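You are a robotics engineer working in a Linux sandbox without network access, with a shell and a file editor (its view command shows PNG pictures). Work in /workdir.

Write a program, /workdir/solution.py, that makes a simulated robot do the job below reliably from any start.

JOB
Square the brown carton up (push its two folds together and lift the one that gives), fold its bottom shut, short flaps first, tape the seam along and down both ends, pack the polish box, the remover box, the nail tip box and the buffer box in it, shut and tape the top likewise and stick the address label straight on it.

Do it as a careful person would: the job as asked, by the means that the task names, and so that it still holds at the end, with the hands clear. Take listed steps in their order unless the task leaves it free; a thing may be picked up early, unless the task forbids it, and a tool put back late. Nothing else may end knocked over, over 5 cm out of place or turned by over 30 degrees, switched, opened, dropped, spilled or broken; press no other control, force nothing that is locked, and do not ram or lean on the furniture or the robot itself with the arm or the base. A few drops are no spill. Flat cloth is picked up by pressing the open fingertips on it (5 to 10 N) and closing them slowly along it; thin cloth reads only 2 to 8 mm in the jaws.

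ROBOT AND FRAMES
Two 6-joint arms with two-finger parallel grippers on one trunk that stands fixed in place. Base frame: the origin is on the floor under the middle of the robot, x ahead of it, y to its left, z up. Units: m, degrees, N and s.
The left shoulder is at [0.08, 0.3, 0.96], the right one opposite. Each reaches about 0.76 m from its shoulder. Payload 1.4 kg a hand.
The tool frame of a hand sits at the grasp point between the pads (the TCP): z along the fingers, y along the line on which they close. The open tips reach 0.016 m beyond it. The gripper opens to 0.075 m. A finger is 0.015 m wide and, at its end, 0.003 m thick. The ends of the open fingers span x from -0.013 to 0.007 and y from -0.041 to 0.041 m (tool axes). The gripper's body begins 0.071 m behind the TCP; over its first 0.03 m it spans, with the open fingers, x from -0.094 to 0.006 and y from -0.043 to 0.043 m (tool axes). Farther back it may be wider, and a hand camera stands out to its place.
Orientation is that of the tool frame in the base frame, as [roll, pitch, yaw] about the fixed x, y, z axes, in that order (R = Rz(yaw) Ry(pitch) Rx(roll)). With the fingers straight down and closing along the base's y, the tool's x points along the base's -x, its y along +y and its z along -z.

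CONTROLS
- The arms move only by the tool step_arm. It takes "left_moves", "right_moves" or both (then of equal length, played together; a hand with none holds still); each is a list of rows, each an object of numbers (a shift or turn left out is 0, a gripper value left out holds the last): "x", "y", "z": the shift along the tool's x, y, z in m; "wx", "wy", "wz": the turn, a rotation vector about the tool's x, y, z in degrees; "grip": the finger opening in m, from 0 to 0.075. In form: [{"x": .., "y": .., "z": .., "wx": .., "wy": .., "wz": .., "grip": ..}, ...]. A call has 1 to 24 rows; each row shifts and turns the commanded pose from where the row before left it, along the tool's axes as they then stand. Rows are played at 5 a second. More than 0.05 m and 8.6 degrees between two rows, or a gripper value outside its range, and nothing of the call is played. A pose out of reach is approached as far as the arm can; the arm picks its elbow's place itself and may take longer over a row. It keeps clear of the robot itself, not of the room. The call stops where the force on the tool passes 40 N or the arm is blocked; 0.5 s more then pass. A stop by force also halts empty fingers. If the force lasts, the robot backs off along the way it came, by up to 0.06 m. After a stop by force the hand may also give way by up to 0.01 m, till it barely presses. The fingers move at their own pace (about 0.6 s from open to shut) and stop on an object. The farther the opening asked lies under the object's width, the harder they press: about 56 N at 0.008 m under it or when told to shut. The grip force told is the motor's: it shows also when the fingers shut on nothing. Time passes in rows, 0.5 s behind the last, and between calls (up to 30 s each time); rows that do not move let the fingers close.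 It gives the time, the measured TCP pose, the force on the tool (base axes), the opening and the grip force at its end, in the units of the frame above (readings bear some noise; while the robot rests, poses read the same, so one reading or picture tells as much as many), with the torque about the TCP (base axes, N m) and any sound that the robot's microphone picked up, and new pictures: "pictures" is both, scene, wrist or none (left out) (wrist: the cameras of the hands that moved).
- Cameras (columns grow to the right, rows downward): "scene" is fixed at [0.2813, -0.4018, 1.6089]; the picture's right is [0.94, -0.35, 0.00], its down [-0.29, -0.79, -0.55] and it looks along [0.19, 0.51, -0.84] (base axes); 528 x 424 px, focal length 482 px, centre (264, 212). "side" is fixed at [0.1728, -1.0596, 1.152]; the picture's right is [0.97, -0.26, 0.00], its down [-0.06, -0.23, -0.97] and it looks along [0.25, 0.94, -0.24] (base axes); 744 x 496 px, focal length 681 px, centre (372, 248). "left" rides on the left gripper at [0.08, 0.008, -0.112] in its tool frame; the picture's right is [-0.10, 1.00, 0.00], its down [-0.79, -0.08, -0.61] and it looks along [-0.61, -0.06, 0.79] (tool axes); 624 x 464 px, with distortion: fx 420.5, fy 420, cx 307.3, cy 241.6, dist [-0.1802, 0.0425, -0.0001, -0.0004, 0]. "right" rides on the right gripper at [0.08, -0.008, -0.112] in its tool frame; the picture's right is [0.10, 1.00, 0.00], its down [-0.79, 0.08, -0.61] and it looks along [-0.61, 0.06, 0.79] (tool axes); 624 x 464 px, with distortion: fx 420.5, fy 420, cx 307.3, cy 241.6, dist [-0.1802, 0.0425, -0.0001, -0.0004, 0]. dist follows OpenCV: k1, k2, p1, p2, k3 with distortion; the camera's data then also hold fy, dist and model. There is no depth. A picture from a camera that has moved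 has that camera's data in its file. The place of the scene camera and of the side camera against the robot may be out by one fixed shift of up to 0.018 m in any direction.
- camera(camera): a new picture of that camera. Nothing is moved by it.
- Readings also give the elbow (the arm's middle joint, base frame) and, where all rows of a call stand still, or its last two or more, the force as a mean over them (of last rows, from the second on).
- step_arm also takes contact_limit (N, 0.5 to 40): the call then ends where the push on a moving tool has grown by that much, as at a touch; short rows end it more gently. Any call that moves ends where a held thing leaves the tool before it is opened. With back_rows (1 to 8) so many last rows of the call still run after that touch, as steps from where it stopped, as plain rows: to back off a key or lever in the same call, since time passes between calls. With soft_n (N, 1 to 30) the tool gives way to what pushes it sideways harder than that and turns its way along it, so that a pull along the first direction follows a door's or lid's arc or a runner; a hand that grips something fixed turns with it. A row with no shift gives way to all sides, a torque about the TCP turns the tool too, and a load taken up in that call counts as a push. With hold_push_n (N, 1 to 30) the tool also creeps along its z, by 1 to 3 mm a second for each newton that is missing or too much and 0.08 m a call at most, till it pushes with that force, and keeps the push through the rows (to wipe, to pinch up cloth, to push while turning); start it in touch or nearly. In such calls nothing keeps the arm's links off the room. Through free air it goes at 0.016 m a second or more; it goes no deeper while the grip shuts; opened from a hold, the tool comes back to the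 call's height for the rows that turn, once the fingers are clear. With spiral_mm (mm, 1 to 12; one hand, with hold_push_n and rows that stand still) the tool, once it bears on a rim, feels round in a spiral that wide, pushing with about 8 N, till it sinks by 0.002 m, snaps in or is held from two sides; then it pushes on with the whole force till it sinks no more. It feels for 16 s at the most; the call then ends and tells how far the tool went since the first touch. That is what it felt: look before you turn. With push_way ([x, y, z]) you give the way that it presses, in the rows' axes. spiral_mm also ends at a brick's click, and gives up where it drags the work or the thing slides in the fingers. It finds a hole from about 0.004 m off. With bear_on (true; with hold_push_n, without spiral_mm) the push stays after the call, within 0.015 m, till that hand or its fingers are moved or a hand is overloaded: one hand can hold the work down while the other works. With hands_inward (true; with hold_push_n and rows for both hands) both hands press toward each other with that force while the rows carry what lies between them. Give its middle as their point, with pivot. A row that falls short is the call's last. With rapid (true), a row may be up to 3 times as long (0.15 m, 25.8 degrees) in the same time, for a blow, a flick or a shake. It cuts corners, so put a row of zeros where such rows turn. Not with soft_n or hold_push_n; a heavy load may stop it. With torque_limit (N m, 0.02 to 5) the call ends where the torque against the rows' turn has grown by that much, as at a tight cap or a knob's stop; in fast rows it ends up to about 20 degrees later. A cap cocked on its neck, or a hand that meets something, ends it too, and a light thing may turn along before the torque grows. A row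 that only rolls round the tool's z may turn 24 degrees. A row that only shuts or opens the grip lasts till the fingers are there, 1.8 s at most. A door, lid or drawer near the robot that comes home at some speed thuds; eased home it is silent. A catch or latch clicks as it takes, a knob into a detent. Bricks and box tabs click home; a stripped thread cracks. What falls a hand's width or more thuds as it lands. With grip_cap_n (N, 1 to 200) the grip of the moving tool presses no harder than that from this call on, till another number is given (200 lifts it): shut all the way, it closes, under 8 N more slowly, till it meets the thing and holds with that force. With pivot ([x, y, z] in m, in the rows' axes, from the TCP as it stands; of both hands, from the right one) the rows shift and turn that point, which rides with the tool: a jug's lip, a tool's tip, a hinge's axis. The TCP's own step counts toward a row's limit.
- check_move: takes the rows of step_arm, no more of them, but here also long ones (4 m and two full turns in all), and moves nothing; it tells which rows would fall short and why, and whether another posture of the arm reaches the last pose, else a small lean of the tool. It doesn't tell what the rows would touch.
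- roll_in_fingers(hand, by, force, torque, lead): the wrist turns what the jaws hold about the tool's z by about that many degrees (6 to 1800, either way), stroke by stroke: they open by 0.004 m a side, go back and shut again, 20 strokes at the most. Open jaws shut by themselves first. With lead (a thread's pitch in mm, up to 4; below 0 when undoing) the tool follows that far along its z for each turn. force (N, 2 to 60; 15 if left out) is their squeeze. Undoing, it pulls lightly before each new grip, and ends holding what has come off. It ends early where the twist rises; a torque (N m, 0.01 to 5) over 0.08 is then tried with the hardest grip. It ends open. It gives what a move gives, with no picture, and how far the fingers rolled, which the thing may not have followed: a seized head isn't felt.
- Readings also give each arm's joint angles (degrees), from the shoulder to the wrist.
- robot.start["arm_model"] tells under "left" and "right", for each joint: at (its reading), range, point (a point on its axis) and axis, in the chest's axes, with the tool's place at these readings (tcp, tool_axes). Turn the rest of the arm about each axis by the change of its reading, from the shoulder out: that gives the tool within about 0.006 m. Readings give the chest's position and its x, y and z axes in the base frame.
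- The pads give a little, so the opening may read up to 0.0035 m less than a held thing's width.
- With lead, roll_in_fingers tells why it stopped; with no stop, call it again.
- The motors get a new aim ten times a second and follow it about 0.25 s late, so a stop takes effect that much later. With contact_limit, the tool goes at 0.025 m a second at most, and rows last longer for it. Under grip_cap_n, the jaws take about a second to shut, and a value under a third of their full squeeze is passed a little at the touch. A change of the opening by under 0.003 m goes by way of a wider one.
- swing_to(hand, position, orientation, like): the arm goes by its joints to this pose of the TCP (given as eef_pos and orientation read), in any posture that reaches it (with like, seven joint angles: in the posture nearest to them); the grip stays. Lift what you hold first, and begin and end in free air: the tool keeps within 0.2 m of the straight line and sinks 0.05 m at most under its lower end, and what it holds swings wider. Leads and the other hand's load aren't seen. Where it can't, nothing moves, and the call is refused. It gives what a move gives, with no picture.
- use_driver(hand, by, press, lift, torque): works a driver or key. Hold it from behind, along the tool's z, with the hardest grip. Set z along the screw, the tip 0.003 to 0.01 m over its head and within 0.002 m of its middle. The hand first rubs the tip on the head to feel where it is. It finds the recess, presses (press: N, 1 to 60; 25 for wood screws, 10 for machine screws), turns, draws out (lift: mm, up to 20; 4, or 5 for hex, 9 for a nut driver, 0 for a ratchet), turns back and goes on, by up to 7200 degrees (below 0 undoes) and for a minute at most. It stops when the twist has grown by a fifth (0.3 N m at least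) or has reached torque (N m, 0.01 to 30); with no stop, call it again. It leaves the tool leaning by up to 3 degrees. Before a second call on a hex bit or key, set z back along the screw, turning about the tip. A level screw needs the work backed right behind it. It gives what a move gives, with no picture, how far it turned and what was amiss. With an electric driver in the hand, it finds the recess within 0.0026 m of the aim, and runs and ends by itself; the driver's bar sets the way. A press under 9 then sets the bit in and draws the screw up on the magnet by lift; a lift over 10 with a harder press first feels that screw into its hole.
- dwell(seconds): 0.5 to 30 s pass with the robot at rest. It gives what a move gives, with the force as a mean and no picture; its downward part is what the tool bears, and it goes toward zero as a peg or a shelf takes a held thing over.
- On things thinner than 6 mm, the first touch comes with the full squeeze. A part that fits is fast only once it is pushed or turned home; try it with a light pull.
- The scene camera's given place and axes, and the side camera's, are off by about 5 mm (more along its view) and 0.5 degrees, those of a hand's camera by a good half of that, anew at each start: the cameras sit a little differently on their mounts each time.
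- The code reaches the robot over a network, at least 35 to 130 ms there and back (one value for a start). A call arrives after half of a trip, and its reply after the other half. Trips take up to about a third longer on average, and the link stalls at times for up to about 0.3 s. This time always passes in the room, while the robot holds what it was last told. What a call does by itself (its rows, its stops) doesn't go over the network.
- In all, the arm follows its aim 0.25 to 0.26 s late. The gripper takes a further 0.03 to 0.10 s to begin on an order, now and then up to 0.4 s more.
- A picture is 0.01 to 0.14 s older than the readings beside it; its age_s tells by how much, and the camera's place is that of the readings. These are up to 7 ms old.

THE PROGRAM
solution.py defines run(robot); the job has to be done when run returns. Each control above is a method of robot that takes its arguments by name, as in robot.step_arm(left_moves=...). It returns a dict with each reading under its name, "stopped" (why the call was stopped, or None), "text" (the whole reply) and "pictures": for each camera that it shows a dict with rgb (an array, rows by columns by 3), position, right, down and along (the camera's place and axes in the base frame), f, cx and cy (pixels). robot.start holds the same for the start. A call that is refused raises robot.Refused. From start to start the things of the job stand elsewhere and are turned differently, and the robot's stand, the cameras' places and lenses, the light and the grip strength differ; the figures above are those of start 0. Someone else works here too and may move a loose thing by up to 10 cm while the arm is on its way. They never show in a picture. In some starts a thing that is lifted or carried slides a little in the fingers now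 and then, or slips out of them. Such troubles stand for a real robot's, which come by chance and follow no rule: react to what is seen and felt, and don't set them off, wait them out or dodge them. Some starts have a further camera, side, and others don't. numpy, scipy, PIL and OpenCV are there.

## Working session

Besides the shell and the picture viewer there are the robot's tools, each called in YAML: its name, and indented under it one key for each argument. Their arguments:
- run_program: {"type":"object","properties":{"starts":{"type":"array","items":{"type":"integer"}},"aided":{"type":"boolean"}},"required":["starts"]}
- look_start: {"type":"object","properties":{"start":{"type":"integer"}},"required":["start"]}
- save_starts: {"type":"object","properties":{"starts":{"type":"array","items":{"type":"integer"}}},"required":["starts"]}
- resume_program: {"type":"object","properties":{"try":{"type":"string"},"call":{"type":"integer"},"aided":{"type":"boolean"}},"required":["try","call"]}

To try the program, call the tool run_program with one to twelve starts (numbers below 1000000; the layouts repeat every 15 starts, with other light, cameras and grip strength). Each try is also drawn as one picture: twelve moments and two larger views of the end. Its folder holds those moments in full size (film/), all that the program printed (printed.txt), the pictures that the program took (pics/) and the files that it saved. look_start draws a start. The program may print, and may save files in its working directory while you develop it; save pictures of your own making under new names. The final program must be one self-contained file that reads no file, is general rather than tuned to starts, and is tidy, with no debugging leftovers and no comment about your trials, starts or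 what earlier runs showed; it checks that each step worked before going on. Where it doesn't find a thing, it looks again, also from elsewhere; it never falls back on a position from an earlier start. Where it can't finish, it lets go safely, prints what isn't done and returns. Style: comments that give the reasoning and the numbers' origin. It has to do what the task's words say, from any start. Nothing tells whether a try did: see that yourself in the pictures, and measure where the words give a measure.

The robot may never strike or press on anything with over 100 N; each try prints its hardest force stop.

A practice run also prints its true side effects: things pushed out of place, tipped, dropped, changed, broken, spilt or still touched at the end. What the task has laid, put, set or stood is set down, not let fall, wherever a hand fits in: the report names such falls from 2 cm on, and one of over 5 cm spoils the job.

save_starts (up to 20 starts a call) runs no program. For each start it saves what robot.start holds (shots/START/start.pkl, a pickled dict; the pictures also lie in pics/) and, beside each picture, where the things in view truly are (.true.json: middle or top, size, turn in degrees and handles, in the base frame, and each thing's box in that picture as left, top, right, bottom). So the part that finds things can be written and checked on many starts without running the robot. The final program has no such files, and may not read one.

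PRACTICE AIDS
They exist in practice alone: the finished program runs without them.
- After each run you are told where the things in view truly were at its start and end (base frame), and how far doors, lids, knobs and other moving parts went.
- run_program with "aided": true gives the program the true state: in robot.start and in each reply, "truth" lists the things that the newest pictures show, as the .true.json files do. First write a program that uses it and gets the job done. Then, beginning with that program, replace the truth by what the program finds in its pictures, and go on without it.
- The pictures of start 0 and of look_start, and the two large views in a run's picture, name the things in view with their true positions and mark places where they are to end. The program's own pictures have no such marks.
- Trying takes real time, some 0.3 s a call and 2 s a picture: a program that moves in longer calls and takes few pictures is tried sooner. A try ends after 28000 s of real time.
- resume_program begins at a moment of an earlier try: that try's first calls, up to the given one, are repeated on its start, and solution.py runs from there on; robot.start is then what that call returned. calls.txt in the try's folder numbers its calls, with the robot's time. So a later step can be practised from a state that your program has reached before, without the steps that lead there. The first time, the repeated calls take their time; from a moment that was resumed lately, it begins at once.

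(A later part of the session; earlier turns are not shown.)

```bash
    Gauss-Newton on silhouettes from blurred to sharp; spread is how far each value may be from its
    guess. match is 1 where the colour ends just at the outline and 0 where it has nothing to do with it.
    """

    def __init__(self, views, colour, model, guess, spread):
        guess = np.asarray(guess, float)
        free = np.diag(np.asarray(spread, float))[np.asarray(spread) > 0]
        x = np.zeros(len(free))
        for blur in (24, 12, 6, 4, 2):
            if blur > 6:
                windows = [Window(view, colour, model(guess + x @ free)) for view in views]
            for _ in range(3):
                values = guess + x @ free
                parts = model(values)
                size = np.ptp(np.vstack(parts), axis=0).max()
                slopes = []
                for way in free:  # differences over a step that moves the model by about half the blur
                    moved = 100 * np.abs(np.vstack(model(values + way / 100)) - np.vstack(parts)).max()
                    step = (blur + 2) * size / 500 / moved
                    ahead, behind = model(values + step * way), model(values - step * way)
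                    slopes.append(np.concatenate([window.misfit(ahead, blur) - window.misfit(behind, blur)
                                                  for window in windows]) / (2 * step))
                slopes = np.array(slopes)
                information = slopes @ slopes.T + np.eye(len(x))
                misfit = np.concatenate([window.misfit(parts, blur) for window in windows])
                x -= np.linalg.solve(information, slopes @ misfit + x)
        self.values = guess + x @ free
        self.covariance = free.T @ np.linalg.inv(information) @ free
        bands = np.zeros((2, 2))  # coloured and counted pixels just inside and just outside the outline
        for window in windows:
            shape = window.draw(model(self.values))
            for sums, change in zip(bands, (cv2.erode, cv2.dilate)):
                band = np.abs(change(shape, np.ones((5, 5))) - change(shape, np.ones((15, 15)))) * window.counts
                sums += (band * window.has).sum(), band.sum()
        inside, outside = bands[:, 0] / np.maximum(bands[:, 1], 300)
        self.match = inside - outside


class Eyes:
    """Takes views with the cameras' poses corrected and the arms masked out."""

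    def __init__(self, robot, arms):
        self.robot, self.arms = robot, arms
        pictures = robot.start["pictures"]
        self.white = {camera: white_in(np.asarray(picture["rgb"])) for camera, picture in pictures.items()}
        self.fixed = [camera for camera in pictures if camera not in SIDE]
        self.mount = {}  # a hand camera's pose in its tool frame, a fixed one's in the base frame
        for camera, picture in pictures.items():
            axes = np.column_stack([picture["right"], picture["down"], picture["along"]])
            T = pose(picture["position"], Rotation.from_matrix(axes).as_matrix())
            self.mount[camera] = inv(arms.read(camera)) @ T if camera in SIDE else T

    def view(self, camera):
        arms = self.arms
        T = arms.at(camera) @ self.mount[camera] if camera in SIDE else self.mount[camera]
        view = View(self.robot.camera(camera=camera)["pictures"][camera], T, self.white[camera])
        for hand in SIDE:
            view.hide(hand_parts(arms.at(hand), arms.opening(hand)), 0.003 if hand == camera else 0.01)
            if hand != camera:
                balls = arm_balls(hand, arms.joints(hand))
                view.hide(balls[:, None, :3], balls[:, 3] + 0.015)
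        return view

    def views(self, *cameras):
        return [self.view(camera) for camera in cameras]


# ---------------------------------------------------------------------------------------------
# The things of the job, with their measured sizes.
# ---------------------------------------------------------------------------------------------

LENGTH, WIDTH, HEIGHT = 0.21, 0.15, 0.096  # the carton, between its creases
FLAP, CARD = 0.075, 0.0035
END, BROAD = LENGTH / 2 + CARD, WIDTH / 2 + CARD  # from its middle to the outside of its walls
NEAR, LEFT, FAR, RIGHT = range(4)
BOARD = TABLE + 0.006  # top of the two work boards
GREEN_BOARD = (0.34, 0.23)
BOXES = {"polish box": ("pink", (0.098, 0.05, 0.034)), "remover box": ("teal", (0.096, 0.038, 0.038)),
         "nail tip box": ("purple", (0.078, 0.048, 0.022)), "buffer box": ("yellow", (0.076, 0.05, 0.027))}

# The label's frame is at its middle, with x from its free end into the feeder that it lies on.
LABEL = cuboid(-0.045, 0.045, -0.03, 0.03, 0.0, 0.0005)
FEEDER = cuboid(-0.021, 0.097, -0.06, 0.06, -0.075, 0.0)
LABEL_ON_BOARD = vec(0.068, -0.019, 0.075)

# The gun lies on its side. Its frame is in the middle of its handle, x toward the roller, z up.
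HANDLE = cuboid(-0.06, 0.06, -0.011, 0.011, -0.017, 0.017)
HUB = drum(0.142, 0.029, 0.036, 0.024, 0.027)
ROLL = drum(0.142, 0.029, 0.052, -0.024, 0.024)
ROLLER, ROLLER_RADIUS = vec(0.235, -0.032, 0.0), 0.012
GUN_HALF = 0.029  # half its thickness
GUN_POINTS = np.vstack([HANDLE, ROLL, drum(*ROLLER[:2], ROLLER_RADIUS, -GUN_HALF, GUN_HALF)[::3],
                        [(x, -0.2 * x, -GUN_HALF) for x in (0.07, 0.11, 0.15, 0.19)]])
GUN_WEIGHT, GUN_MIDDLE = 4.7, vec(0.11, 0.015, 0.0)
GUN_BOARD = cuboid(-0.06, 0.28, -0.068, 0.092, -GUN_HALF - 0.05, -GUN_HALF)


def box_shape(name):
    """A box's corners, from the middle of its underside."""
    length, width, height = BOXES[name][1]
    return cuboid(-length / 2, length / 2, -width / 2, width / 2, 0, height)


class Carton:
    """The carton's place and shape.

    Its frame is at its middle, with y along its length and z toward its upper flaps. When it lies,
    those point toward the robot. corner is the angle between its walls: 90 when it is square.
    Flaps are listed near, left, far, right; at 0 they are open in line with their walls, at 90 shut.
    """

    def __init__(self, x, y, yaw, corner, *flaps, lying=False):
        self.values = vec(x, y, yaw, corner, *(flaps or [0] * 8))
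        self.lying, self.corner = lying, corner
        self.upper, self.lower = self.values[4:8], self.values[8:]
        self.spot = level(x, y, yaw)
        if lying:
            self.frame = self.spot @ pose((0, 0, CARD + WIDTH / 2 * sin(corner)), turn(Y, -90))
        else:  # on its lower flaps if they are open
            self.frame = self.spot @ pose((0, 0, HEIGHT / 2 + (CARD if min(self.lower) > 60 else FLAP)))
        self.rim = self.frame @ pose((0, 0, HEIGHT / 2))

    def at(self, spot):
        return Carton(*spot[:2, 3], yaw_of(spot), *self.values[3:], lying=self.lying)

    def tipped(self):
        """The carton after a quarter turn away from the robot."""
        flaps = [*self.upper, *self.lower] if self.lying else [*self.lower, *self.upper]
        return Carton(*self.values[:3], 90, *flaps, lying=not self.lying)

    def parts(self):
        """Its four walls and eight flaps as cuboids."""
        across = WIDTH / 2 * vec(sin(self.corner), -cos(self.corner), 0)
        walls = ((-across, 180), (Y * LENGTH / 2, self.corner), (across, 0), (-Y * LENGTH / 2, self.corner + 180))
        parts = []
        for side, (middle, outward) in enumerate(walls):
            wall = self.frame @ pose(middle, turn(UP, outward))
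            # The short flaps hinge one thickness lower, to lie under the long ones.
            half, high = (WIDTH / 2, HEIGHT / 2 - CARD) if side % 2 else (LENGTH / 2, HEIGHT / 2)
            parts.append(apply(wall, cuboid(0, CARD, -half, half, -high, high)))
            for s, angle in ((1, self.upper[side]), (-1, self.lower[side])):
                hinge = wall @ pose((0, 0, s * high), turn(Y, -s * angle))
                parts.append(apply(hinge, cuboid(0, CARD, 0.002 - half, half - 0.002, 0, s * FLAP)))
        return parts
E
cat > src/d_bench.py <<'E'


# ---------------------------------------------------------------------------------------------
# The bench: where everything is, and how the hands get about among it.
# ---------------------------------------------------------------------------------------------

def lack(value, wanted):
    """The cost of a margin that is less than wanted."""
    return 3 * max(0.0, 1 - value / wanted) ** 2


def leaning(lean, dip):
    """Tool axes with the fingers' flat sides facing left and right, the wrist leant to the left."""
    return turn(X, -lean) @ hand_axes(0, dip)


def both(value):
    return dict.fromkeys(SIDE, value)


class Bench:
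    def __init__(self, robot):
        self.arms = Arms(robot)
        self.eyes = Eyes(robot, self.arms)
        self.things = {"stand": STAND}  # cuboids to keep clear of, by name
        self.places = {}  # poses of the gun, the label and the boxes
        self.carton = None
        self.edge = None  # x of the table's front edge

    # ----- planning

    def blocks(self, *but):
        return Blocks([part for name, parts in self.things.items() if name not in but for part in parts])

    def shape(self, hand, q, opening):
        """Balls round the fingers with what they hold, and round the rest of the arm."""
        T = chain(hand, q)[0]
        *fingers, body = hand_parts(T, opening)
        if hand in self.arms.load:
            fingers.append(apply(T, self.arms.load[hand][0]))
        return balls_of(np.vstack(fingers)), np.vstack([balls_of(body), arm_balls(hand, q)])

    def strain(self, stances, blocks, carton=None, opening=0.0):
        """How near the worst stance comes to joint limits and collisions; fingers may touch the carton."""
        costs = []
        for stance in stances:
            cost, shapes = 0.0, []
            for hand, T in stance.items():
                q = joints_for(hand, T)
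                fingers, arm = self.shape(hand, np.clip(q, LOWEST, HIGHEST), opening)
                shapes.append(np.vstack([fingers, arm]))
                cost += sum(lack(room, 14) for room in np.minimum(q - LOWEST, HIGHEST - q))
                cost += lack(blocks.gap(fingers), 0.01) + lack(blocks.gap(arm), 0.02)
                cost += lack((arm[:, 2] - arm[:, 3]).min() - TABLE, 0.02)
                cost += lack(carton.gap(arm), 0.012) if carton else 0.0
            costs.append(cost + (lack(apart(*shapes), 0.04) if len(shapes) == 2 else 0.0))
        return max(costs)

    def crowding(self, carton, overhang=0.0):
        """How near the carton comes to other things and to the table's edge."""
        corners = np.array(carton.parts())
        points = np.vstack([corners + share * (corners[:, np.arange(8) ^ 2] - corners) for share in (0, 0.33)])
        points = points.reshape(-1, 3)
        return (lack(self.blocks().gap(balls_of(points)), 0.018)
                + lack(points[:, 0].min() + overhang - self.edge, 0.035))

    def travel(self, goal, grip=None):
        """Take hands through free air: by their joints, by the lowest of some routes that is clear."""
        arms = self.arms
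        blocks = Blocks(sum(self.things.values(), [cuboid(0.15, 2, -2, 2, 0, TABLE)])
                        + (self.carton.parts() if self.carton else []))

        def joints(hand, T, lift):
            return np.clip(joints_for(hand, shifted(T, lift * UP)), LOWEST, HIGHEST)

        def route(rise, drop, by_park=False):
            stops = [[joints(hand, arms.at(hand), 0), joints(hand, arms.at(hand), rise), *[PARKED] * by_park,
                      joints(hand, T, drop), joints(hand, T, 0)] for hand, T in goal.items()]
            stops = np.array(stops).transpose(1, 0, 2)
            return np.vstack([stops[:1]] + [np.linspace(a, b, math.ceil(np.abs(b - a).max() / 6) + 1)[1:]
                                            for a, b in zip(stops, stops[1:])])

        def risk(way):
            gaps = []
            for angles in way:
                q = {hand: arms.joints(hand) for hand in SIDE} | dict(zip(goal, angles))
                shapes = {hand: np.vstack(self.shape(hand, q[hand], arms.opening(hand))) for hand in SIDE}
                gaps.append([blocks.gap(shapes[hand]) for hand in goal] + [apart(*shapes.values())])
            gaps, steps = np.array(gaps), 0.004 * np.arange(len(way))[:, None]
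            # Near its ends a route can be no clearer than they are.
            wanted = np.minimum(0.035, np.minimum(gaps[0] + steps, gaps[-1] + steps[::-1]))
            return np.maximum(wanted - gaps - 0.004, 0).max() + 0.0003 * len(way)

        lifts = (0.0, 0.06, 0.14, 0.24)
        way = min([route(rise, drop) for rise in lifts for drop in lifts] + [route(0.1, 0.1, True)], key=risk)
        arms.move(*[{hand: chain(hand, q)[0] for hand, q in zip(goal, angles)} for angles in way[1:]],
                  speed=0.24, rest=1, grip=grip)

    def park(self, *hands):
        self.travel({hand: chain(hand, PARKED)[0] for hand in hands})

    def look_at(self, target, headings, dip=82, away=0.36):
        """Aim the cameras of the hands named in headings at a point, and take their views."""
        blocks, stance = self.blocks(), {hand: self.arms.at(hand) for hand in SIDE if hand not in headings}
        carton = Blocks(self.carton.parts())
        for hand, wish in headings.items():
            aside = 0.03 * SIDE[hand] * Y * (len(headings) - 1)  # two hands each keep to their side

            def aimed(heading, pitch, roll, far):
                axes = hand_axes(heading, pitch, roll)
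                return {hand: tip_pose(target + aside - far * axes @ GAZE, axes, EYE)}

            stance |= aimed(*search(lambda *p: self.strain([stance | aimed(*p)], blocks, carton, 0.075),
                                    (wish, wish - 40, wish + 40), (dip, dip - 40, dip + 30), (0, -30, 30),
                                    (away, away - 0.06, away + 0.1)))
        self.travel({hand: stance[hand] for hand in headings})
        return self.eyes.views(*headings)

    # ----- finding things

    def find_flat_carton(self):
        """Roughly, anywhere on the table: by the fixed cameras, else by the hands' from two places."""
        for swing in (None, 25, 50):
            if swing:
                self.travel({hand: chain(hand, PARKED + vec(swing, 0, 0, 0, 0, 0))[0] for hand in SIDE})
            views = self.eyes.views(*(SIDE if swing else self.eyes.fixed))
            spot = locate(views, "card", (HEIGHT + 2 * FLAP, LENGTH + WIDTH), (0.4, 0, TABLE), 0.4,
                          range(-60, 61, 4))
            if spot is not None:
                self.carton = Carton(*spot[:2, 3], yaw_of(spot), 2, lying=True)
                return self.fit_carton(views)
        raise Trouble("the flat carton was not found")

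    def fit_carton(self, views, corner=0, flaps=0, shift=0.03):
        """Bring self.carton up to date; the arguments tell how unsure its shape is. Gives the match."""
        old = self.carton
        legs = 5 * (not old.lying and min(old.lower) < 60)  # it sways when it stands on open flaps
        fit = Fit(views, "card", lambda values: Carton(*values, lying=old.lying).parts(), old.values,
                  [shift, shift, 300 * shift, corner, *np.broadcast_to(flaps, 4), legs, 0, legs, 0])
        if fit.match > 0.6:
            self.carton = Carton(*fit.values, lying=old.lying)
        return fit.match

    def carton_views(self):
        yaw = yaw_of(self.carton.spot)
        middle = np.vstack(self.carton.parts()).mean(axis=0)
        views = self.look_at(middle, {hand: yaw - 55 * s for hand, s in SIDE.items()}, away=0.4)
        return views + self.eyes.views("scene")

    def see_carton(self, views=None, **unsure):
        """Fit the carton in the given views or in new ones; if it isn't where it was, seek it."""
        if views and self.fit_carton(views, **unsure) > 0.8:
            return
        views = self.carton_views()
        if self.fit_carton(views, **unsure) > 0.75:
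            return
        yaw = yaw_of(self.carton.spot)
        size = np.ptp(apply(inv(self.carton.spot), np.vstack(self.carton.parts())), axis=0)[:2]
        spot = locate(views, "card", size, self.carton.frame[:3, 3], 0.25, yaw + np.arange(-45, 46, 5))
        if spot is not None:
            self.carton = self.carton.at(spot)
        if self.fit_carton(self.carton_views(), **unsure) < 0.7:
            raise Trouble("the carton does not look as it should")

    def sighting(self, view):
        """The flat carton's pose in a camera's frame, and the Fit that gave it."""
        spot, parts = self.carton.spot, self.carton.at(level(0, 0, 0)).parts()

        def placed(x):
            return spot @ pose(x[:3], spin(x[3:]))

        sure = view.T[2, 3] > 1.3 or np.linalg.norm(view.T[:3, 3] - spot[:3, 3]) > 0.6
        fit = Fit([view], "card", lambda x: [apply(placed(x), part - TABLE * UP) for part in parts],
                  np.zeros(6), [0.015] * 3 + [0.5, 0.5, 1] if sure else [0.03] * 3 + [4] * 3)
        return inv(view.T) @ placed(fit.values), fit

    def calibrate(self):
        """Find the joints' offsets and the cameras' mounts that make all views of the flat carton agree."""
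        arms, eyes, sights = self.arms, self.eyes, []
        middle = self.carton.spot[:3, 3]
        for hand, s in SIDE.items():
            bearing = atan(*(middle - SHOULDER[hand])[1::-1])
            for heading, dip in ((70, 100), (45, 62), (0, 105), (-10, 58), (-50, 68), (-70, 100)):
                view, = self.look_at(middle, {hand: bearing + s * heading}, dip)
                seen, fit = self.sighting(view)
                if fit.match > 0.75:  # beside the fit's own error, play in the joints: 2 mm, 0.4 degrees
                    noise = fit.covariance + np.diag([0.002] * 3 + [0.4] * 3) ** 2
                    sights.append((hand, arms.joints(hand) - arms.offset[hand], eyes.mount[hand] @ seen,
                                   np.linalg.cholesky(np.linalg.inv(noise)).T))
            self.park(hand)
        # How far joints (degrees) and a camera's mount (m) are commonly off.
        usual = vec(0.6, 0.6, 1.0, 1.5, 1.5, 2.5, 0.003, 0.003, 0.003)

        def errors(x):
            return dict(zip(SIDE, x[3:].reshape(2, 9) * usual))

        def misfit(x):
            spot, error, terms = level(*x[:3]), errors(x), [x[3:]]
            for hand, q, seen, weight in sights:
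                found = chain(hand, q + error[hand][:6])[0] @ shifted(seen, error[hand][6:])
                term = weight @ [*apply(inv(spot), found[:3, 3]), *twist(spot, found)]
                terms.append(term / (1 + term @ term / 12) ** 0.25)  # a stray sighting counts less
            return np.concatenate(terms)

        x = least_squares(misfit, [*self.carton.values[:3], *np.zeros(18)], x_scale="jac").x
        return level(*x[:3]), errors(x)

    def survey(self):
        """Calibrate on the flat carton, again if it was moved meanwhile, and find everything else."""
        self.arms.move(grip=both(0.0), rest=1)
        self.park(*SIDE)
        self.find_flat_carton()
        for _ in range(3):
            before = self.carton.spot
            spot, errors = self.calibrate()
            self.find_flat_carton()
            if distance(before, self.carton.spot) < 0.005:
                break
        self.carton = self.carton.at(spot)
        for hand, error in errors.items():
            self.arms.offset[hand] = error[:6]
            self.eyes.mount[hand] = shifted(self.eyes.mount[hand], error[6:])
        views = self.eyes.views(*self.eyes.fixed)
        for camera, view in zip(self.eyes.fixed, views):
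            seen, fit = self.sighting(view)
            if fit.match > 0.6:
                view.T = self.eyes.mount[camera] = spot @ inv(seen)
        # The boxes are for the left hand and the gun for the right: seek each on that side.
        self.find_board(views, spot[:3, 3] + 0.37 * Y)
        self.find_gun(spot[:3, 3] - 0.3 * Y, 0.3)
        self.things["gun board"] = [apply(self.places["gun"], GUN_BOARD)]
        # The gun's board lies 0.03 from the table's edge; the leaflet stands 0.38 or more behind
        # that edge, 0.27 high and leaning back.
        self.edge = self.things["gun board"][0][:, 0].mean() - 0.2
        foot = pose((self.edge + 0.385, spot[1, 3], TABLE), turn(Y, 15))
        self.things["leaflet"] = [apply(foot, cuboid(0, 0.1, -0.3, 0.35, -0.05, 0.28))]

    def seek(self, hand, colour, size, near, reach, views=()):
        """locate a thing in the given views, else in that hand's from up to three places."""
        bearing = atan(*(near - SHOULDER[hand])[1::-1])
        for heading in (None, 0, -50, 50):
            if heading is not None:
                views = self.look_at(near, {hand: bearing + heading}, 100, 0.4)
            spot = locate(views, colour, size, near, reach, range(-90, 90, 5)) if views else None
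            if spot is not None:
                return spot, views
        raise Trouble(f"nothing {colour} of the right size was found")

    @staticmethod
    def refine(views, colour, parts, spot):
        """The level pose near spot at which the parts best cover a colour, and the match."""
        def placed(x):
            return level(*x, spot[2, 3])

        fit = Fit(views, colour, lambda x: [apply(placed(x), part) for part in parts],
                  [*spot[:2, 3], yaw_of(spot)], (0.02, 0.02, 15))
        return placed(fit.values), fit.match

    def find_board(self, views, near):
        """The green board, and on it the four boxes and the label's feeder."""
        board, _ = self.seek("left", "green", GREEN_BOARD, near, 0.3, views[:1])
        views = self.look_at(board[:3, 3], {"left": 0}, 105, 0.42)
        board, views = self.seek("left", "green", GREEN_BOARD, board[:3, 3], 0.15, views)
        for name in BOXES:
            self.find_box(name, board[:3, 3], 0.3, views)
        if np.median([apply(inv(board), self.places[name][:3, 3])[0] for name in BOXES]) > 0:
            board = board @ pose(axes=turn(UP, 180))  # the feeder is on the half without the boxes
        self.things["green board"] = [apply(board, cuboid(-0.17, 0.17, -0.115, 0.115, -0.05, 0.006))]
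        self.find_label(level(*apply(board, LABEL_ON_BOARD)[:2], yaw_of(board), BOARD + 0.075), views)

    def find_box(self, name, near, reach, views):
        colour, (length, width, height) = BOXES[name]
        spot, views = self.seek("left", colour, (length, width), vec(*near[:2], BOARD + height / 2), reach, views)
        self.places[name], match = self.refine(views, colour, [box_shape(name)], shifted(spot, -height / 2 * UP))
        self.things[name] = [apply(self.places[name], box_shape(name))]
        return match

    def find_label(self, spot, views):
        self.places["label"], match = self.refine(views, "white", [LABEL], spot)
        self.things["feeder"] = [apply(self.places["label"], FEEDER)]
        return match

    def find_gun(self, near, reach, views=()):
        """By its red parts: the hub of the roll first, then the handle beside it."""
        hub, views = self.seek("right", "red", (0.055, 0.055), vec(*near[:2], BOARD + 2 * GUN_HALF), reach, views)
        turns = [level(*hub[:2, 3], yaw, BOARD + GUN_HALF) @ pose(-HUB.mean(axis=0) * (1, 1, 0))
                 for yaw in range(-90, 91, 3)]
        along = np.array([apply(T, np.outer(np.linspace(-0.05, 0.05, 11), X)) for T in turns])
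        red = sum(view.sample(view.colour("red")[0], along).sum(axis=1) for view in views)
        gun, match = self.refine(views, "red", [HANDLE, HUB], turns[int(np.argmax(red))])
        self.places["gun"] = gun
        self.things["gun"] = [apply(gun, part) for part in (
            HANDLE, cuboid(0.09, 0.194, -0.023, 0.081, -GUN_HALF, GUN_HALF),
            cuboid(0.19, 0.25, -0.045, 0.03, -GUN_HALF, GUN_HALF))]
        return match
E
cat > src/e_square.py <<'E'


# ---------------------------------------------------------------------------------------------
# The job.
# ---------------------------------------------------------------------------------------------

class Job(Bench):

    # ----- squaring up

    def square_up(self):
        """Push the folds together while the right one, which gives, is lifted; then set the creases."""
        arms = self.arms
        for squeeze in (24, 27, 30, 26, 30):
            try:
                if self.carton.corner < 50:
                    self.set_creases(*self.open_folds(squeeze))
            except Trouble:
                arms.move({hand: shifted(arms.at(hand), 0.02 * s * Y + 0.05 * UP) for hand, s in SIDE.items()})
            self.see_carton(corner=30)
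            if 50 < self.carton.corner < 115:
                return
        raise Trouble("the carton does not stay open")

    def folds(self, wall, corner, force, lean, left_dip, right_dip, out=0.0, up=0.0):
        """Shut fingertips on both folds; wall is a pose on the middle line of the wall that lies flat."""
        left = wall @ tip_pose((0, LENGTH / 2 + 0.001 + out, up), leaning(lean, left_dip))
        right = wall @ tip_pose((0, -LENGTH / 2 - 0.003 - WIDTH * cos(corner) - out, WIDTH * sin(corner) - 0.003 + up),
                                leaning(3 + corner / 10, right_dip - 14 * sin(corner)))
        return {"left": pushing("left", left, -force * wall[:3, 1] - min(force, 4) * UP),
                "right": pushing("right", right, force * wall[:3, 1])}

    def open_folds(self, squeeze):
        arms = self.arms

        def lying(wall, corner):
            return Carton(*apply(wall, (0, -WIDTH / 2 * cos(corner), 0))[:2], yaw_of(wall), corner, lying=True)

        for _ in range(4):  # till the carton is still there once the hands have come
            corner, blocks = max(self.carton.corner, 2), self.blocks("gun board")
            start = self.carton.spot @ pose((0, WIDTH / 2 * cos(corner), 0))

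            # The left finger leans out, so that only its tip bears, on the lower layer. Where things
            # are in the way of that, the carton is first slid aside between upright fingers.
            def cost(x, y, yaw, along, lean, first_lean, *dips):
                wall = start @ level(x, y, yaw, 0)
                return (self.strain([self.folds(start @ pose(along * X), corner, 0, first_lean, *dips, out=0.008)], blocks)
                        + self.strain([self.folds(wall @ pose(along * X), a, 0, lean, *dips) for a in (2, 90)], blocks)
                        + max(0.0, self.crowding(lying(wall, 2), 0.08) - crowded))

            crowded = self.crowding(self.carton, 0.08)
            x, y, yaw, along, lean, first_lean, *dips = search(
                cost, (0, -0.05, 0.05), (0, -0.05, 0.05), (0, -15, 15), (0, -0.03, 0.03), (28, 18, 30),
                (15, 0, 28), (84, 62, 88), (84, 66, 88))
            grasp = start @ pose(along * X)
            self.travel(self.folds(grasp, corner, 0, first_lean, *dips, out=0.012, up=0.1), both(0.0))
            before = self.carton.spot
            self.see_carton(self.eyes.views("scene", *SIDE))
            if distance(before, self.carton.spot) < 0.008:
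                break
        grasp = self.carton.spot @ inv(before) @ grasp
        arms.move(self.folds(grasp, corner, 0, first_lean, *dips, out=0.012, up=0.02), speed=0.12)
        arms.move(self.folds(grasp, corner, 0, first_lean, *dips, out=0.012, up=-0.004),
                  self.folds(grasp, corner, 4, first_lean, *dips, up=-0.003), speed=0.04)
        wall = grasp @ pose(-along * X) @ level(x, y, yaw, 0) @ pose(along * X)
        arms.move(self.folds(wall, corner, 5, first_lean, *dips), self.folds(wall, corner, 6, lean, *dips), rest=2)

        # Nearly flat, the walls have little leverage on the creases; the force needed falls as they rise.
        def rising(*angles):
            return [self.folds(wall, max(a, corner), squeeze * min(1, 0.14 / sin(max(a, corner)) ** 1.15),
                               lean, *dips) for a in angles]

        arms.move(*rising(2.5), *rising(4, 5, 6, 7, 8), rest=3)
        arms.move(*rising(9, 10, 11, 12, 13.5, 15, 17, 20, 23, 26, 30, 35, 40), rest=2)
        if np.linalg.norm(arms.tip("left", wall) - arms.tip("right", wall)) > 0.354:  # 0.343 at 40 degrees
            arms.move(self.folds(wall, 40, 6, lean, *dips), self.folds(wall, 4, 4, lean, *dips))
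            raise Trouble("the fold did not give")
        arms.move(*rising(50, 60, 75, 90))
        self.carton = lying(wall @ pose(-along * X), 90)
        return along, dips

    def set_creases(self, along, dips):
        """The walls spring back by some 50 degrees: bend them on to their stop at 135."""
        arms, blocks, start = self.arms, self.blocks(), self.carton.spot
        pad = vec(0, 0.006, -0.006)  # the finger's side, which is laid over the top right corner

        def over(wall, corner, lean, dip, sideways=0.0, down=0.0, up=0.0):
            place = (0, -LENGTH / 2 - WIDTH * cos(corner), WIDTH * sin(corner) + 0.003 + up)
            T = wall @ tip_pose(place, leaning(lean, dip), pad)
            return {"right": pushing("right", T, sideways * wall[:3, 1] - down * UP, pad)}

        def cost(x, y, yaw, lean, dip, *new_dips):
            wall = level(x, y, yaw) @ pose(along * X)
            bent = Carton(*apply(level(x, y, yaw), (0, 0.053, 0))[:2], yaw, 135, lying=True)
            held = self.folds(wall, 90, 0, 33, *new_dips)
            return (self.strain([held, held | over(wall, 95, lean, dip), over(wall, 150, lean, dip)], blocks)
                    + self.crowding(bent, 0.06) + lack(y - self.places["gun"][1, 3] - 0.2, 0.03))

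        x, y, yaw = self.carton.values[:3]
        x, y, yaw, lean, dip, *dips = search(cost, (x, x - 0.1, x + 0.05), (y - 0.1, y - 0.16, y), (yaw, -35, 35),
                                             (60, 52, 62), (55, 45, 65), (dips[0], 50, 88), (dips[1], 66, 88))
        wall = level(x, y, yaw) @ pose(along * X)
        arms.move(self.folds(wall, 90, 3, 33, *dips, up=0.002))
        arms.move(over(wall, 90, 25, dip, 3, 2), over(wall, 95, lean, dip, 3, 5), over(wall, 95, lean, dip, 2.5, 8), rest=2)
        left = arms.at("left")
        arms.move({"left": shifted(left, 0.03 * wall[:3, 1] + 0.04 * UP)}, speed=0.1)
        self.carton = Carton(x, y, yaw, 90, lying=True)
        self.park("left")
        arms.move(*[over(wall, a, lean, dip, 0.5, 5) for a in range(105, 151, 9)], rest=12)
        arms.move(*[over(wall, a, lean, dip, 0, 1) for a in range(150, 94, -11)], over(wall, 85, 50, dip, up=0.05))
        self.carton = Carton(x, y - 0.01, yaw, 82, lying=True)

    # ----- turning over

    def tip_over(self, axle):
        """Turn the carton a quarter turn away from the robot.

        The fingertips squeeze its end walls at axle, (ahead, up) from its middle, and lift it. Its
        weight swings it round while the hands turn the same way, and it is set down on its next side.
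        """
        arms, blocks, old, new = self.arms, self.blocks(), self.carton, self.carton.tipped()
        ahead, up = axle
        high = old.frame[2, 3] - TABLE + up
        low = new.frame[2, 3] - TABLE - ahead
        corners = apply(inv(old.spot), np.vstack(old.parts())) - (ahead, 0, high)
        swing = math.hypot(corners[:, 0].max(), high) + 0.012
        # While no flaps hold it square, squeezing a little askew keeps the tube from folding up.
        askew = 0.006 * (max(*old.upper, *old.lower) < 60)

        def ends(spot, x, z, dip, lean, force=0.0, out=0.0, turned=0.0):
            stance = {}
            for hand, s in SIDE.items():
                place = vec(x, s * (END + 0.001 + out), z) - s * askew * turn(Y, turned) @ UP
                T = spot @ tip_pose(place, turn(Y, dip - 90) @ leaning(s * lean, 90))
                stance[hand] = pushing(hand, T, -s * force * spot[:3, 1])
            return stance

        first, lean = search(lambda dip, lean: self.strain([ends(old.spot, ahead, high, dip, lean, out=out)
                                                            for out in (0, 0.02)], blocks), (55, 40, 75), (40, 36, 52))

        def cost(x, y, yaw, level_dip, steep):
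            spot = level(x, y, yaw)
            return self.crowding(new.at(spot), 0.05 * new.lying) + self.strain(
                [ends(spot, up, swing, level_dip, lean), ends(spot, up, swing, steep, lean),
                 ends(spot, up, low, steep, lean, out=0.025)], blocks)

        x, y, yaw = self.work_spot()
        *place, level_dip, steep = search(cost, (x + 0.04 * new.lying, x - 0.03, x + 0.1), (y, y - 0.1, y + 0.05),
                                          (yaw, yaw - 20, yaw + 20), (43, 30, 60), (88, 65, 90))
        spot = level(*place)
        self.travel(ends(old.spot, ahead, high + 0.03, first, lean, out=0.035), both(0.0))
        arms.move(ends(old.spot, ahead, high, first, lean, out=0.015), ends(old.spot, ahead, high, first, lean),
                  ends(old.spot, ahead, high, first, lean, 11), speed=0.045, rest=3)
        arms.move(ends(old.spot, ahead, high + 0.03, first, lean, 11),
                  ends(spot, up, swing, level_dip, lean, 11, turned=45), rest=2)
        # One hand at a time: the tip that stays still slips, which lets the weight do its part.
        arms.move({"right": ends(spot, up, swing, steep, lean, 11, turned=70)["right"]},
                  ends(spot, up, swing, steep, lean, 11, turned=90), rest=2)
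        arms.move(ends(spot, up, low - 0.001, steep, lean, 11, turned=90), speed=0.045, rest=2)
        arms.move(ends(spot, up, low, steep, lean, turned=90), ends(spot, up, low, steep, lean, out=0.025), speed=0.04)
        self.carton = new.at(spot)

    def work_spot(self):
        """Where both hands reach the carton best: near the robot's middle, facing between the arms."""
        x, y = search(lambda x, y: self.crowding(Carton(x, y + 0.03, -10, 90)),
                      (max(self.edge + 0.14, 0.36), self.edge + 0.13, self.edge + 0.26), (0.0, -0.3, 0.0))
        return x, y, sum(atan(y - shoulder[1], x - shoulder[0]) for shoulder in SHOULDER.values()) / 2

    def stand_bottom_up(self):
        self.tip_over((-0.031, -0.006))
        self.see_carton(corner=15, flaps=5)
E
cat > src/z_run.py <<'E'


def run(robot):
    job = Job(robot)
E
cat > dev/hook.py <<'E'

# ======================= development harness =======================
import pickle, base64, sys, time, traceback, zlib
np.set_printoptions(precision=3, suppress=True, linewidth=200)
LOG = open("log.txt", "w")
def log(*a): print(*a, file=LOG); LOG.flush()
def where():
    f = sys._getframe(1); out = []
    while f:
        if isinstance(f.f_locals.get("self"), Bench) and f.f_code.co_name[0] != "<" and not f.f_code.co_name.startswith("_"): out.append("%s:%d" % (f.f_code.co_name, f.f_lineno))
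        f = f.f_back
    return "<".join(out[:2])
class Spy:
    def __init__(s, robot):
        s.robot, s.start, s.Refused, s.n, s.truth, s.t = robot, robot.start, robot.Refused, 0, {}, 0
        s.note(robot.start)
    def note(s, r):
        s.t = r.get("time", s.t)
        for t in r.get("truth") or []: s.truth[t["name"]] = dict(t, n=s.n)
    def carton(s):
        model = {"left wall": (0, .107, 0), "right wall": (0, -.107, 0), "back wall": (0, 0, .077), "": (0, 0, -.077)}
        piv = {"%s %s flap" % (a, e): (k * x, y, z) for e, k in (("top", 1), ("bottom", -1)) for a, x, y, z in (("left", .0445, .107, 0), ("right", .0445, -.107, 0), ("front", .048, 0, -.077), ("back", .048, 0, .077))}
        A, B, txt = [], [], []
        fresh = {n[13:]: t for n, t in s.truth.items() if n.startswith("brown carton") and t["n"] >= s.moved}
        w = [t["now"] if "back" not in n else 180 - t["now"] for n, t in fresh.items() if n.endswith("wall")]
        if w: s.w = w[0]
        for n, t in sorted(fresh.items(), key=lambda kv: kv[0].split()[::-1]):
            if n in model: A.append(model[n]); B.append(t["centre"])
            if n in piv: A.append(piv[n]); B.append(t["pivot"]); txt.append("%s%s%.0f" % (n[0], n.split()[1][0].upper(), t["now"]))
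        if len(A) < 3: return None, " ".join(txt)
        A, B = np.array(A), np.array(B); A = np.column_stack([A[:, 0], A[:, 1] - A[:, 2] * cos(s.w) * .974, A[:, 2] * sin(s.w)])
        import warnings; warnings.simplefilter("ignore")
        R = Rotation.align_vectors(B - B.mean(0), A - A.mean(0))[0].as_matrix(); K = pose(B.mean(0) - R @ A.mean(0), R)
        return K, "C%s y%.0f p%.0f r%.0f w%.0f %s" % (K[:3, 3], atan(-K[0, 1], K[1, 1]), atan(-K[2, 0], K[2, 2]), math.degrees(math.asin(K[2, 1])), s.w, " ".join(txt))
    moved, w = 0, 2
    def step_arm(s, **k):
        r = s.robot.step_arm(**k); s.n += 1; s.moved = s.n; s.note(r); a = s.job.arms; a.reply = r; txt = ""
        for h in SIDE:
            if h + "_moves" in k: txt += " %s%s e%s F%s w%.0f" % (h[0].upper(), a.tip(h, pose()), np.int32(np.round((a.read(h) - a.aim[h])[:3, 3] * 1000)), np.int32(np.round(r[h + "_ft_force"])), r[h + "_gripper_width"] * 1000)
        c = s.carton()[1]; same = c == getattr(s, "last", ""); s.last = c
        log(re.sub(r"\[ +", "[", re.sub(r"\b0\.", ".", re.sub(" +", " ", "#%d t%.0f %s%s %s %s %s" % (s.n, s.t, where(), txt, "" if same else "| " + c, "STOP " + r["stopped"][:90] if r["stopped"] else "", r.get("sound") or "")))))
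        for name, cam in SNAP:
            if name in where() and cam in s.job.eyes.mount: s.camera(camera=cam)
        return r
    def camera(s, **k):
        r = s.robot.camera(**k); s.n += 1; s.note(r); return r
    def __getattr__(s, name):
        def call(**k):
            r = getattr(s.robot, name)(**k); s.n += 1; s.note(r); return r
        return call
_fit, _search, _view = Fit.__init__, search, Eyes.view
def _fit2(self, views, colour, model, guess, spread):
    t0 = time.process_time(); _fit(self, views, colour, model, guess, spread); SPY.fits = SPY.__dict__.get("fits", 0) + 1
    name = {"red": "red tape gun", "white": "address label", **{c: n for n, (c, _) in BOXES.items()}}.get(colour); t = SPY.truth.get(name, {})
    log("   fit%d %s %s m%.2f %s %.1fs true %s" % (SPY.fits, where(), colour, self.match, " ".join(("%.3f" if abs(sp) < .2 else "%.1f") % v for v, sp in zip(self.values, spread) if sp), time.process_time() - t0,
        SPY.carton()[1] if colour == "card" else (t.get("handles", [t.get("centre")])[0], t.get("yaw"))))
    ims = []
    for v in views:
        im = v.rgb[..., ::-1].copy(); im[v.clear < .5, 0] = 120
        cv2.drawContours(im, cv2.findContours(np.uint8(v.colour(colour)[0] > .5), 1, 1)[0], -1, (0, 255, 0), 1)
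        for part in model(self.values): cv2.polylines(im, [cv2.convexHull(np.int32(v.pixels(part) * 16))], True, (0, 0, 255), 1, cv2.LINE_AA, 4)
        ims.append(cv2.resize(im, (im.shape[1] * 424 // im.shape[0], 424), interpolation=cv2.INTER_AREA))
    cv2.imwrite("fit%03d.jpg" % SPY.fits, np.hstack(ims))
    pickle.dump(dict(views=[v.name for v in views], colour=colour, guess=guess, spread=spread, values=self.values), open("fit%03d.pkl" % SPY.fits, "wb"))
def _view2(self, camera):
    v = _view(self, camera); v.name = "view%03d_%s.pkl" % (SPY.n, camera)
    pickle.dump(dict(jpg=cv2.imencode(".png", v.rgb)[1], T=v.T, focal=v.focal, centre=v.centre, clear=np.packbits(v.clear > .5), white=self.white[camera], truth=SPY.truth, K=SPY.carton()[0], at={h: self.arms.at(h) for h in SIDE}), open(v.name, "wb"))
    return v
def search(cost, *ranges):
    t0 = time.process_time(); p = _search(cost, *ranges); c = cost(*p)
    if c > .3 or "look_at" not in where(): log("   search %s %s cost %.2f%s %.1fs" % (where(), " ".join("%.3g" % v for v in p), c, " !!" * (c > 1.5), time.process_time() - t0))
    return p
Fit.__init__, Eyes.view = _fit2, _view2
def run(robot):
    global SPY
    SPY = Spy(robot)
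    if STATE:
        job, SPY.n, SPY.truth, SPY.w = pickle.loads(zlib.decompress(base64.b64decode(STATE))); d = job; job = Job.__new__(Job); job.__dict__.update(d)
        for k, cls in (("arms", Arms), ("eyes", Eyes)): o = cls.__new__(cls); o.__dict__.update(d[k]); o.robot = SPY; setattr(job, k, o)
        job.eyes.arms = job.arms; job.carton = Carton(*d["carton"][0], lying=d["carton"][1])
    else: job = Job(SPY)
    SPY.job = job
    try:
        for step in STEPS:
            log("== %s (call %d)" % (step, SPY.n)); exec(step if "(" in step else "job.%s()" % step, globals(), dict(job=job))
            d = dict(job.__dict__, carton=(job.carton.values, job.carton.lying))
            for k in ("arms", "eyes"): d[k] = {a: b for a, b in d[k].__dict__.items() if a not in ("robot", "arms")}
            d["arms"]["reply"] = {k: v for k, v in job.arms.reply.items() if k not in ("pictures", "truth", "text")}
            open("state_%s.txt" % re.sub(r"\W", "", step), "w").write("%d\n%s" % (SPY.n, base64.b64encode(zlib.compress(pickle.dumps((d, SPY.n, SPY.truth, SPY.w)))).decode()))
    except Exception as e:
        log(traceback.format_exc()[-700:]); print("FAILED", step, repr(e)[:100])
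    print(SPY.carton()[1])
E
cat > dev/build.py <<'E'
#!/usr/bin/env python3
"""build.py 'step;step' [state file] [snap=name:cam,..] [extra=file]  |  build.py final"""
import sys,glob,py_compile
src="".join(open(f).read() for f in sorted(glob.glob('/workdir/src/*.py')))
if sys.argv[1]!='final':
    state,snap,extra=None,[],''
    for a in sys.argv[2:]:
        if a.startswith('snap='): snap=[tuple(x.split(':')) for x in a[5:].split(',')]
        elif a.startswith('extra='): extra=open(a[6:]).read()
        else: n,state=open(a).read().split('\n'); print('resume at call',n)
    src+=open('/workdir/dev/hook.py').read()+extra+"\nSTEPS=%r\nSNAP=%r\nSTATE=%r\n"%(sys.argv[1].split(';'),snap,state)
open('/workdir/solution.py','w').write(src); py_compile.compile('/workdir/solution.py',doraise=True)
E
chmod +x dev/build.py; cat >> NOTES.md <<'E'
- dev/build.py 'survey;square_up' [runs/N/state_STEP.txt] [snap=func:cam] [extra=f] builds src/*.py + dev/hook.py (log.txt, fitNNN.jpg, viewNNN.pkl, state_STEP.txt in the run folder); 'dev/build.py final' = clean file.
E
dev/build.py 'survey;square_up;stand_bottom_up'; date
```

```text
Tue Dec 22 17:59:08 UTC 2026
```

run_program:
  starts: [4]
  aided: true

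```text
start 4: the program ran to its end; ended at 71 s after 40 calls; force stops 0; side effects: none; picture: runs/044_start4/film.png
truly, at the start (base frame, m): brown carton middle [0.455, -0.071, 0.742], turned -72.0 degrees; polish box middle [0.424, 0.329, 0.763], turned -77.0 degrees; brown carton inside top [0.415, -0.084, 0.818], turned -72.0 degrees; remover box middle [0.505, 0.347, 0.765], turned -77.0 degrees; nail tip box middle [0.451, 0.209, 0.757], turned -77.0 degrees; buffer box middle [0.532, 0.227, 0.759], turned -77.0 degrees; address label middle [0.629, 0.297, 0.821], turned -77.0 degrees; brown carton left bottom flap middle [0.367, -0.068, 0.748], turned to 0.0 degrees (shut 90.0, open 0.0); brown carton front bottom flap middle [0.372, -0.098, 0.742], turned to 0.0 degrees (shut 90.0, open 0.0); brown carton left wall middle [0.445, -0.043, 0.748], turned to 2.0 degrees (shut 90.0, open 0.0); green work board middle [0.558, 0.302, 0.743], turned -77.0 degrees; brown carton back bottom flap middle [0.418, -0.241, 0.751], turned to 0.0 degrees (shut 90.0, open 0.0); brown carton left top flap middle [0.524, -0.018, 0.748], turned to 0.0 degrees (shut 90.0, open 0.0); brown carton right bottom flap middle [0.431, -0.268, 0.744], turned to -0.0 degrees (shut 90.0, open 0.0); brown carton front top flap middle [0.537, -0.045, 0.742], turned to 0.0 degrees (shut 90.0, open 0.0); brown carton back wall middle [0.501, -0.214, 0.751], turned to 178.0 degrees (shut 90.0, open 0.0)
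truly, at the end (base frame, m): brown carton middle [0.455, -0.071, 0.742], turned -72.0 degrees; polish box middle [0.424, 0.329, 0.763], turned -77.0 degrees; brown carton inside top [0.415, -0.084, 0.818], turned -72.0 degrees; remover box middle [0.505, 0.347, 0.765], turned -77.0 degrees; nail tip box middle [0.451, 0.209, 0.757], turned -77.0 degrees; buffer box middle [0.532, 0.227, 0.759], turned -77.0 degrees; address label middle [0.629, 0.297, 0.821], turned -77.0 degrees; brown carton left wall middle [0.445, -0.043, 0.748], turned to 2.0 degrees (shut 90.0, open 0.0); brown carton left top flap middle [0.524, -0.018, 0.748], turned to 0.0 degrees (shut 90.0, open 0.0); brown carton left bottom flap middle [0.367, -0.068, 0.748], turned to 0.0 degrees (shut 90.0, open 0.0); green work board middle [0.558, 0.302, 0.743], turned -77.0 degrees; brown carton front top flap middle [0.537, -0.045, 0.742], turned to 0.0 degrees (shut 90.0, open 0.0); brown carton front bottom flap middle [0.372, -0.098, 0.742], turned to 0.0 degrees (shut 90.0, open 0.0); label feeder middle [0.666, 0.306, 0.783], turned -77.0 degrees; red tape gun middle [0.492, -0.44, 0.775], turned -1.0 degrees; brown carton back bottom flap middle [0.418, -0.241, 0.751], turned to 0.0 degrees (shut 90.0, open 0.0)
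truly, parts that move: brown carton left bottom flap turns from 90 (shut) to 0 (open) degrees: 0 at the start, 0 to 0 on the way, 0 at the end; brown carton front bottom flap turns from 90 (shut) to 0 (open) degrees: 0 at the start, 0 to 0 on the way, 0 at the end; brown carton left wall turns from 90 (shut) to 0 (open) degrees: 2 at the start, 2 to 2 on the way, 2 at the end; brown carton back bottom flap turns from 90 (shut) to 0 (open) degrees: 0 at the start, 0 to 0 on the way, 0 at the end; brown carton left top flap turns from 90 (shut) to 0 (open) degrees: 0 at the start, 0 to 0 on the way, 0 at the end; brown carton right bottom flap turns from 90 (shut) to 0 (open) degrees: -0 at the start, -0 to -0 on the way, -0 at the end; brown carton front top flap turns from 90 (shut) to 0 (open) degrees: 0 at the start, 0 to 0 on the way, 0 at the end; brown carton back wall turns from 90 (shut) to 0 (open) degrees: 178 at the start, 178 to 178 on the way, 178 at the end
FAILED survey Trouble('nothing green of the right size was found')
C[ 0.478 -0.144  0.747] y18 p0 r-0 w2 bB0 fB0 lB0 fT0 lT0
```

```bash
cd /workdir; cut -c1-210 $(ls -d runs/* | tail -1)/log.txt | grep -v travel
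```

```text
== survey (call 0)
#1 t2 survey:824 L[.348 .185 .948] e[0 0 0] F[0 1 0] w0 R[.259 -.083 .989] e[0 0 0] F[0 -1 1] w0 | C[.478 -.143 .747] y18 p-0 r0 w2 bB0 fB0 lB0 rB-0 fT0 lT0 
   fit1 fit_carton:752<find_flat_carton:745 card m0.97 0.476 -0.129 18.0 0.2s true C[ 0.478 -0.142  0.746] y18 p1 r-0 w2 bB0 rB-0
   fit2 sighting:787<calibrate:799 card m0.98 -0.006 -0.036 0.005 0.1 -0.7 -5.7 0.1s true C[ 0.478 -0.143  0.746] y18 p0 r0 w2 bB0 fB0 lB0 rB-0 fT0 lT0
   fit3 sighting:787<calibrate:799 card m0.97 -0.009 -0.037 0.007 1.2 -0.5 -5.5 0.1s true C[ 0.478 -0.143  0.746] y18 p0 r0 w2 bB0 fB0 lB0 rB-0 fT0 lT0
   fit4 sighting:787<calibrate:799 card m0.99 -0.013 -0.033 0.005 -1.4 -1.4 -6.4 0.1s true C[ 0.478 -0.143  0.746] y18 p0 r0 w2 bB0 fB0 lB0 rB-0 fT0 lT0
   fit5 sighting:787<calibrate:799 card m0.99 -0.013 -0.034 0.009 -0.7 -3.1 -5.2 0.1s true C[ 0.478 -0.143  0.747] y18 p-1 r-0 w2 bB0 fB0 lB0 rB-0 bT0 fT0 lT0
   fit6 sighting:787<calibrate:799 card m1.00 -0.013 -0.025 0.003 -2.3 -1.1 -5.5 0.2s true C[ 0.478 -0.143  0.747] y18 p0 r0 w2 fB0 lB0 bT0 fT0 lT0 rT-0
   fit7 sighting:787<calibrate:799 card m1.00 -0.016 -0.027 0.003 -2.4 -0.5 -6.1 0.1s true C[ 0.478 -0.143  0.747] y18 p0 r0 w2 fB0 lB0 bT0 fT0 lT0 rT-0
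   fit8 sighting:787<calibrate:799 card m0.99 -0.008 -0.009 -0.003 1.5 1.6 2.5 0.2s true C[ 0.478 -0.143  0.746] y18 p0 r0 w2 bB0 fB0 lB0 rB-0 fT0 lT0
   fit9 sighting:787<calibrate:799 card m0.98 -0.004 -0.010 -0.010 -0.0 3.3 2.3 0.2s true C[ 0.478 -0.143  0.746] y18 p0 r0 w2 bB0 fB0 lB0 rB-0 fT0 lT0
   fit10 sighting:787<calibrate:799 card m1.00 -0.011 -0.005 -0.005 1.2 1.9 2.4 0.2s true C[ 0.478 -0.143  0.746] y18 p-0 r0 w2 bB0 fB0 lB0 rB-0 bT0 fT0
   fit11 sighting:787<calibrate:799 card m0.98 -0.004 -0.005 -0.010 0.1 1.6 1.8 0.1s true C[ 0.478 -0.142  0.746] y18 p-0 r0 w2 bB0 fB0 lB0 rB-0 bT0 rT-0
   fit12 sighting:787<calibrate:799 card m1.00 -0.007 -0.006 -0.002 1.0 0.4 2.5 0.2s true C[ 0.478 -0.142  0.746] y18 p-0 r-0 w2 bB0 fB0 rB-0 bT0 rT-0
   fit13 sighting:787<calibrate:799 card m1.00 -0.012 -0.006 -0.001 0.6 0.7 2.6 0.2s true C[ 0.478 -0.142  0.746] y18 p-0 r0 w2 bB0 fB0 rB-0 bT0 rT-0
   fit14 fit_carton:752<find_flat_carton:745 card m0.97 0.476 -0.129 18.0 0.2s true C[ 0.478 -0.142  0.746] y18 p1 r-0 w2 bB0 rB-0
   fit15 sighting:787<survey:839 card m1.00 -0.002 0.018 -0.003 -0.4 -0.1 0.2 0.2s true C[ 0.478 -0.142  0.746] y18 p1 r-0 w2 bB0 rB-0
   fit16 sighting:787<survey:839 card m0.93 0.001 0.014 -0.001 -0.4 0.1 0.0 0.2s true C[ 0.478 -0.142  0.746] y18 p1 r-0 w2 bB0 rB-0
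p, globals(), dict(job=job))
                                            ~~~~^^^^^^^^^^^^^^^^^^^^^^^^^^^^^^^^^^^^^^^^^^^^^^^^^^^^^^^^^^^^^^^^^^^^^^
  File "<string>", line 1, in <module>
  File "solution.py", line 843, in survey
    self.find_board(views, spot[:3, 3] + 0.37 * Y)
    ~~~~~~~~~~~~~~~^^^^^^^^^^^^^^^^^^^^^^^^^^^^^^^
  File "solution.py", line 875, in find_board
    board, _ = self.seek("left", "green", GREEN_BOARD, near, 0.3, views[:1])
               ~~~~~~~~~^^^^^^^^^^^^^^^^^^^^^^^^^^^^^^^^^^^^^^^^^^^^^^^^^^^^
  File "solution.py", line 861, in seek
    raise Trouble(f"nothing {colour} of the right size was found")
<run_path>.Trouble: nothing green of the right size was found
```

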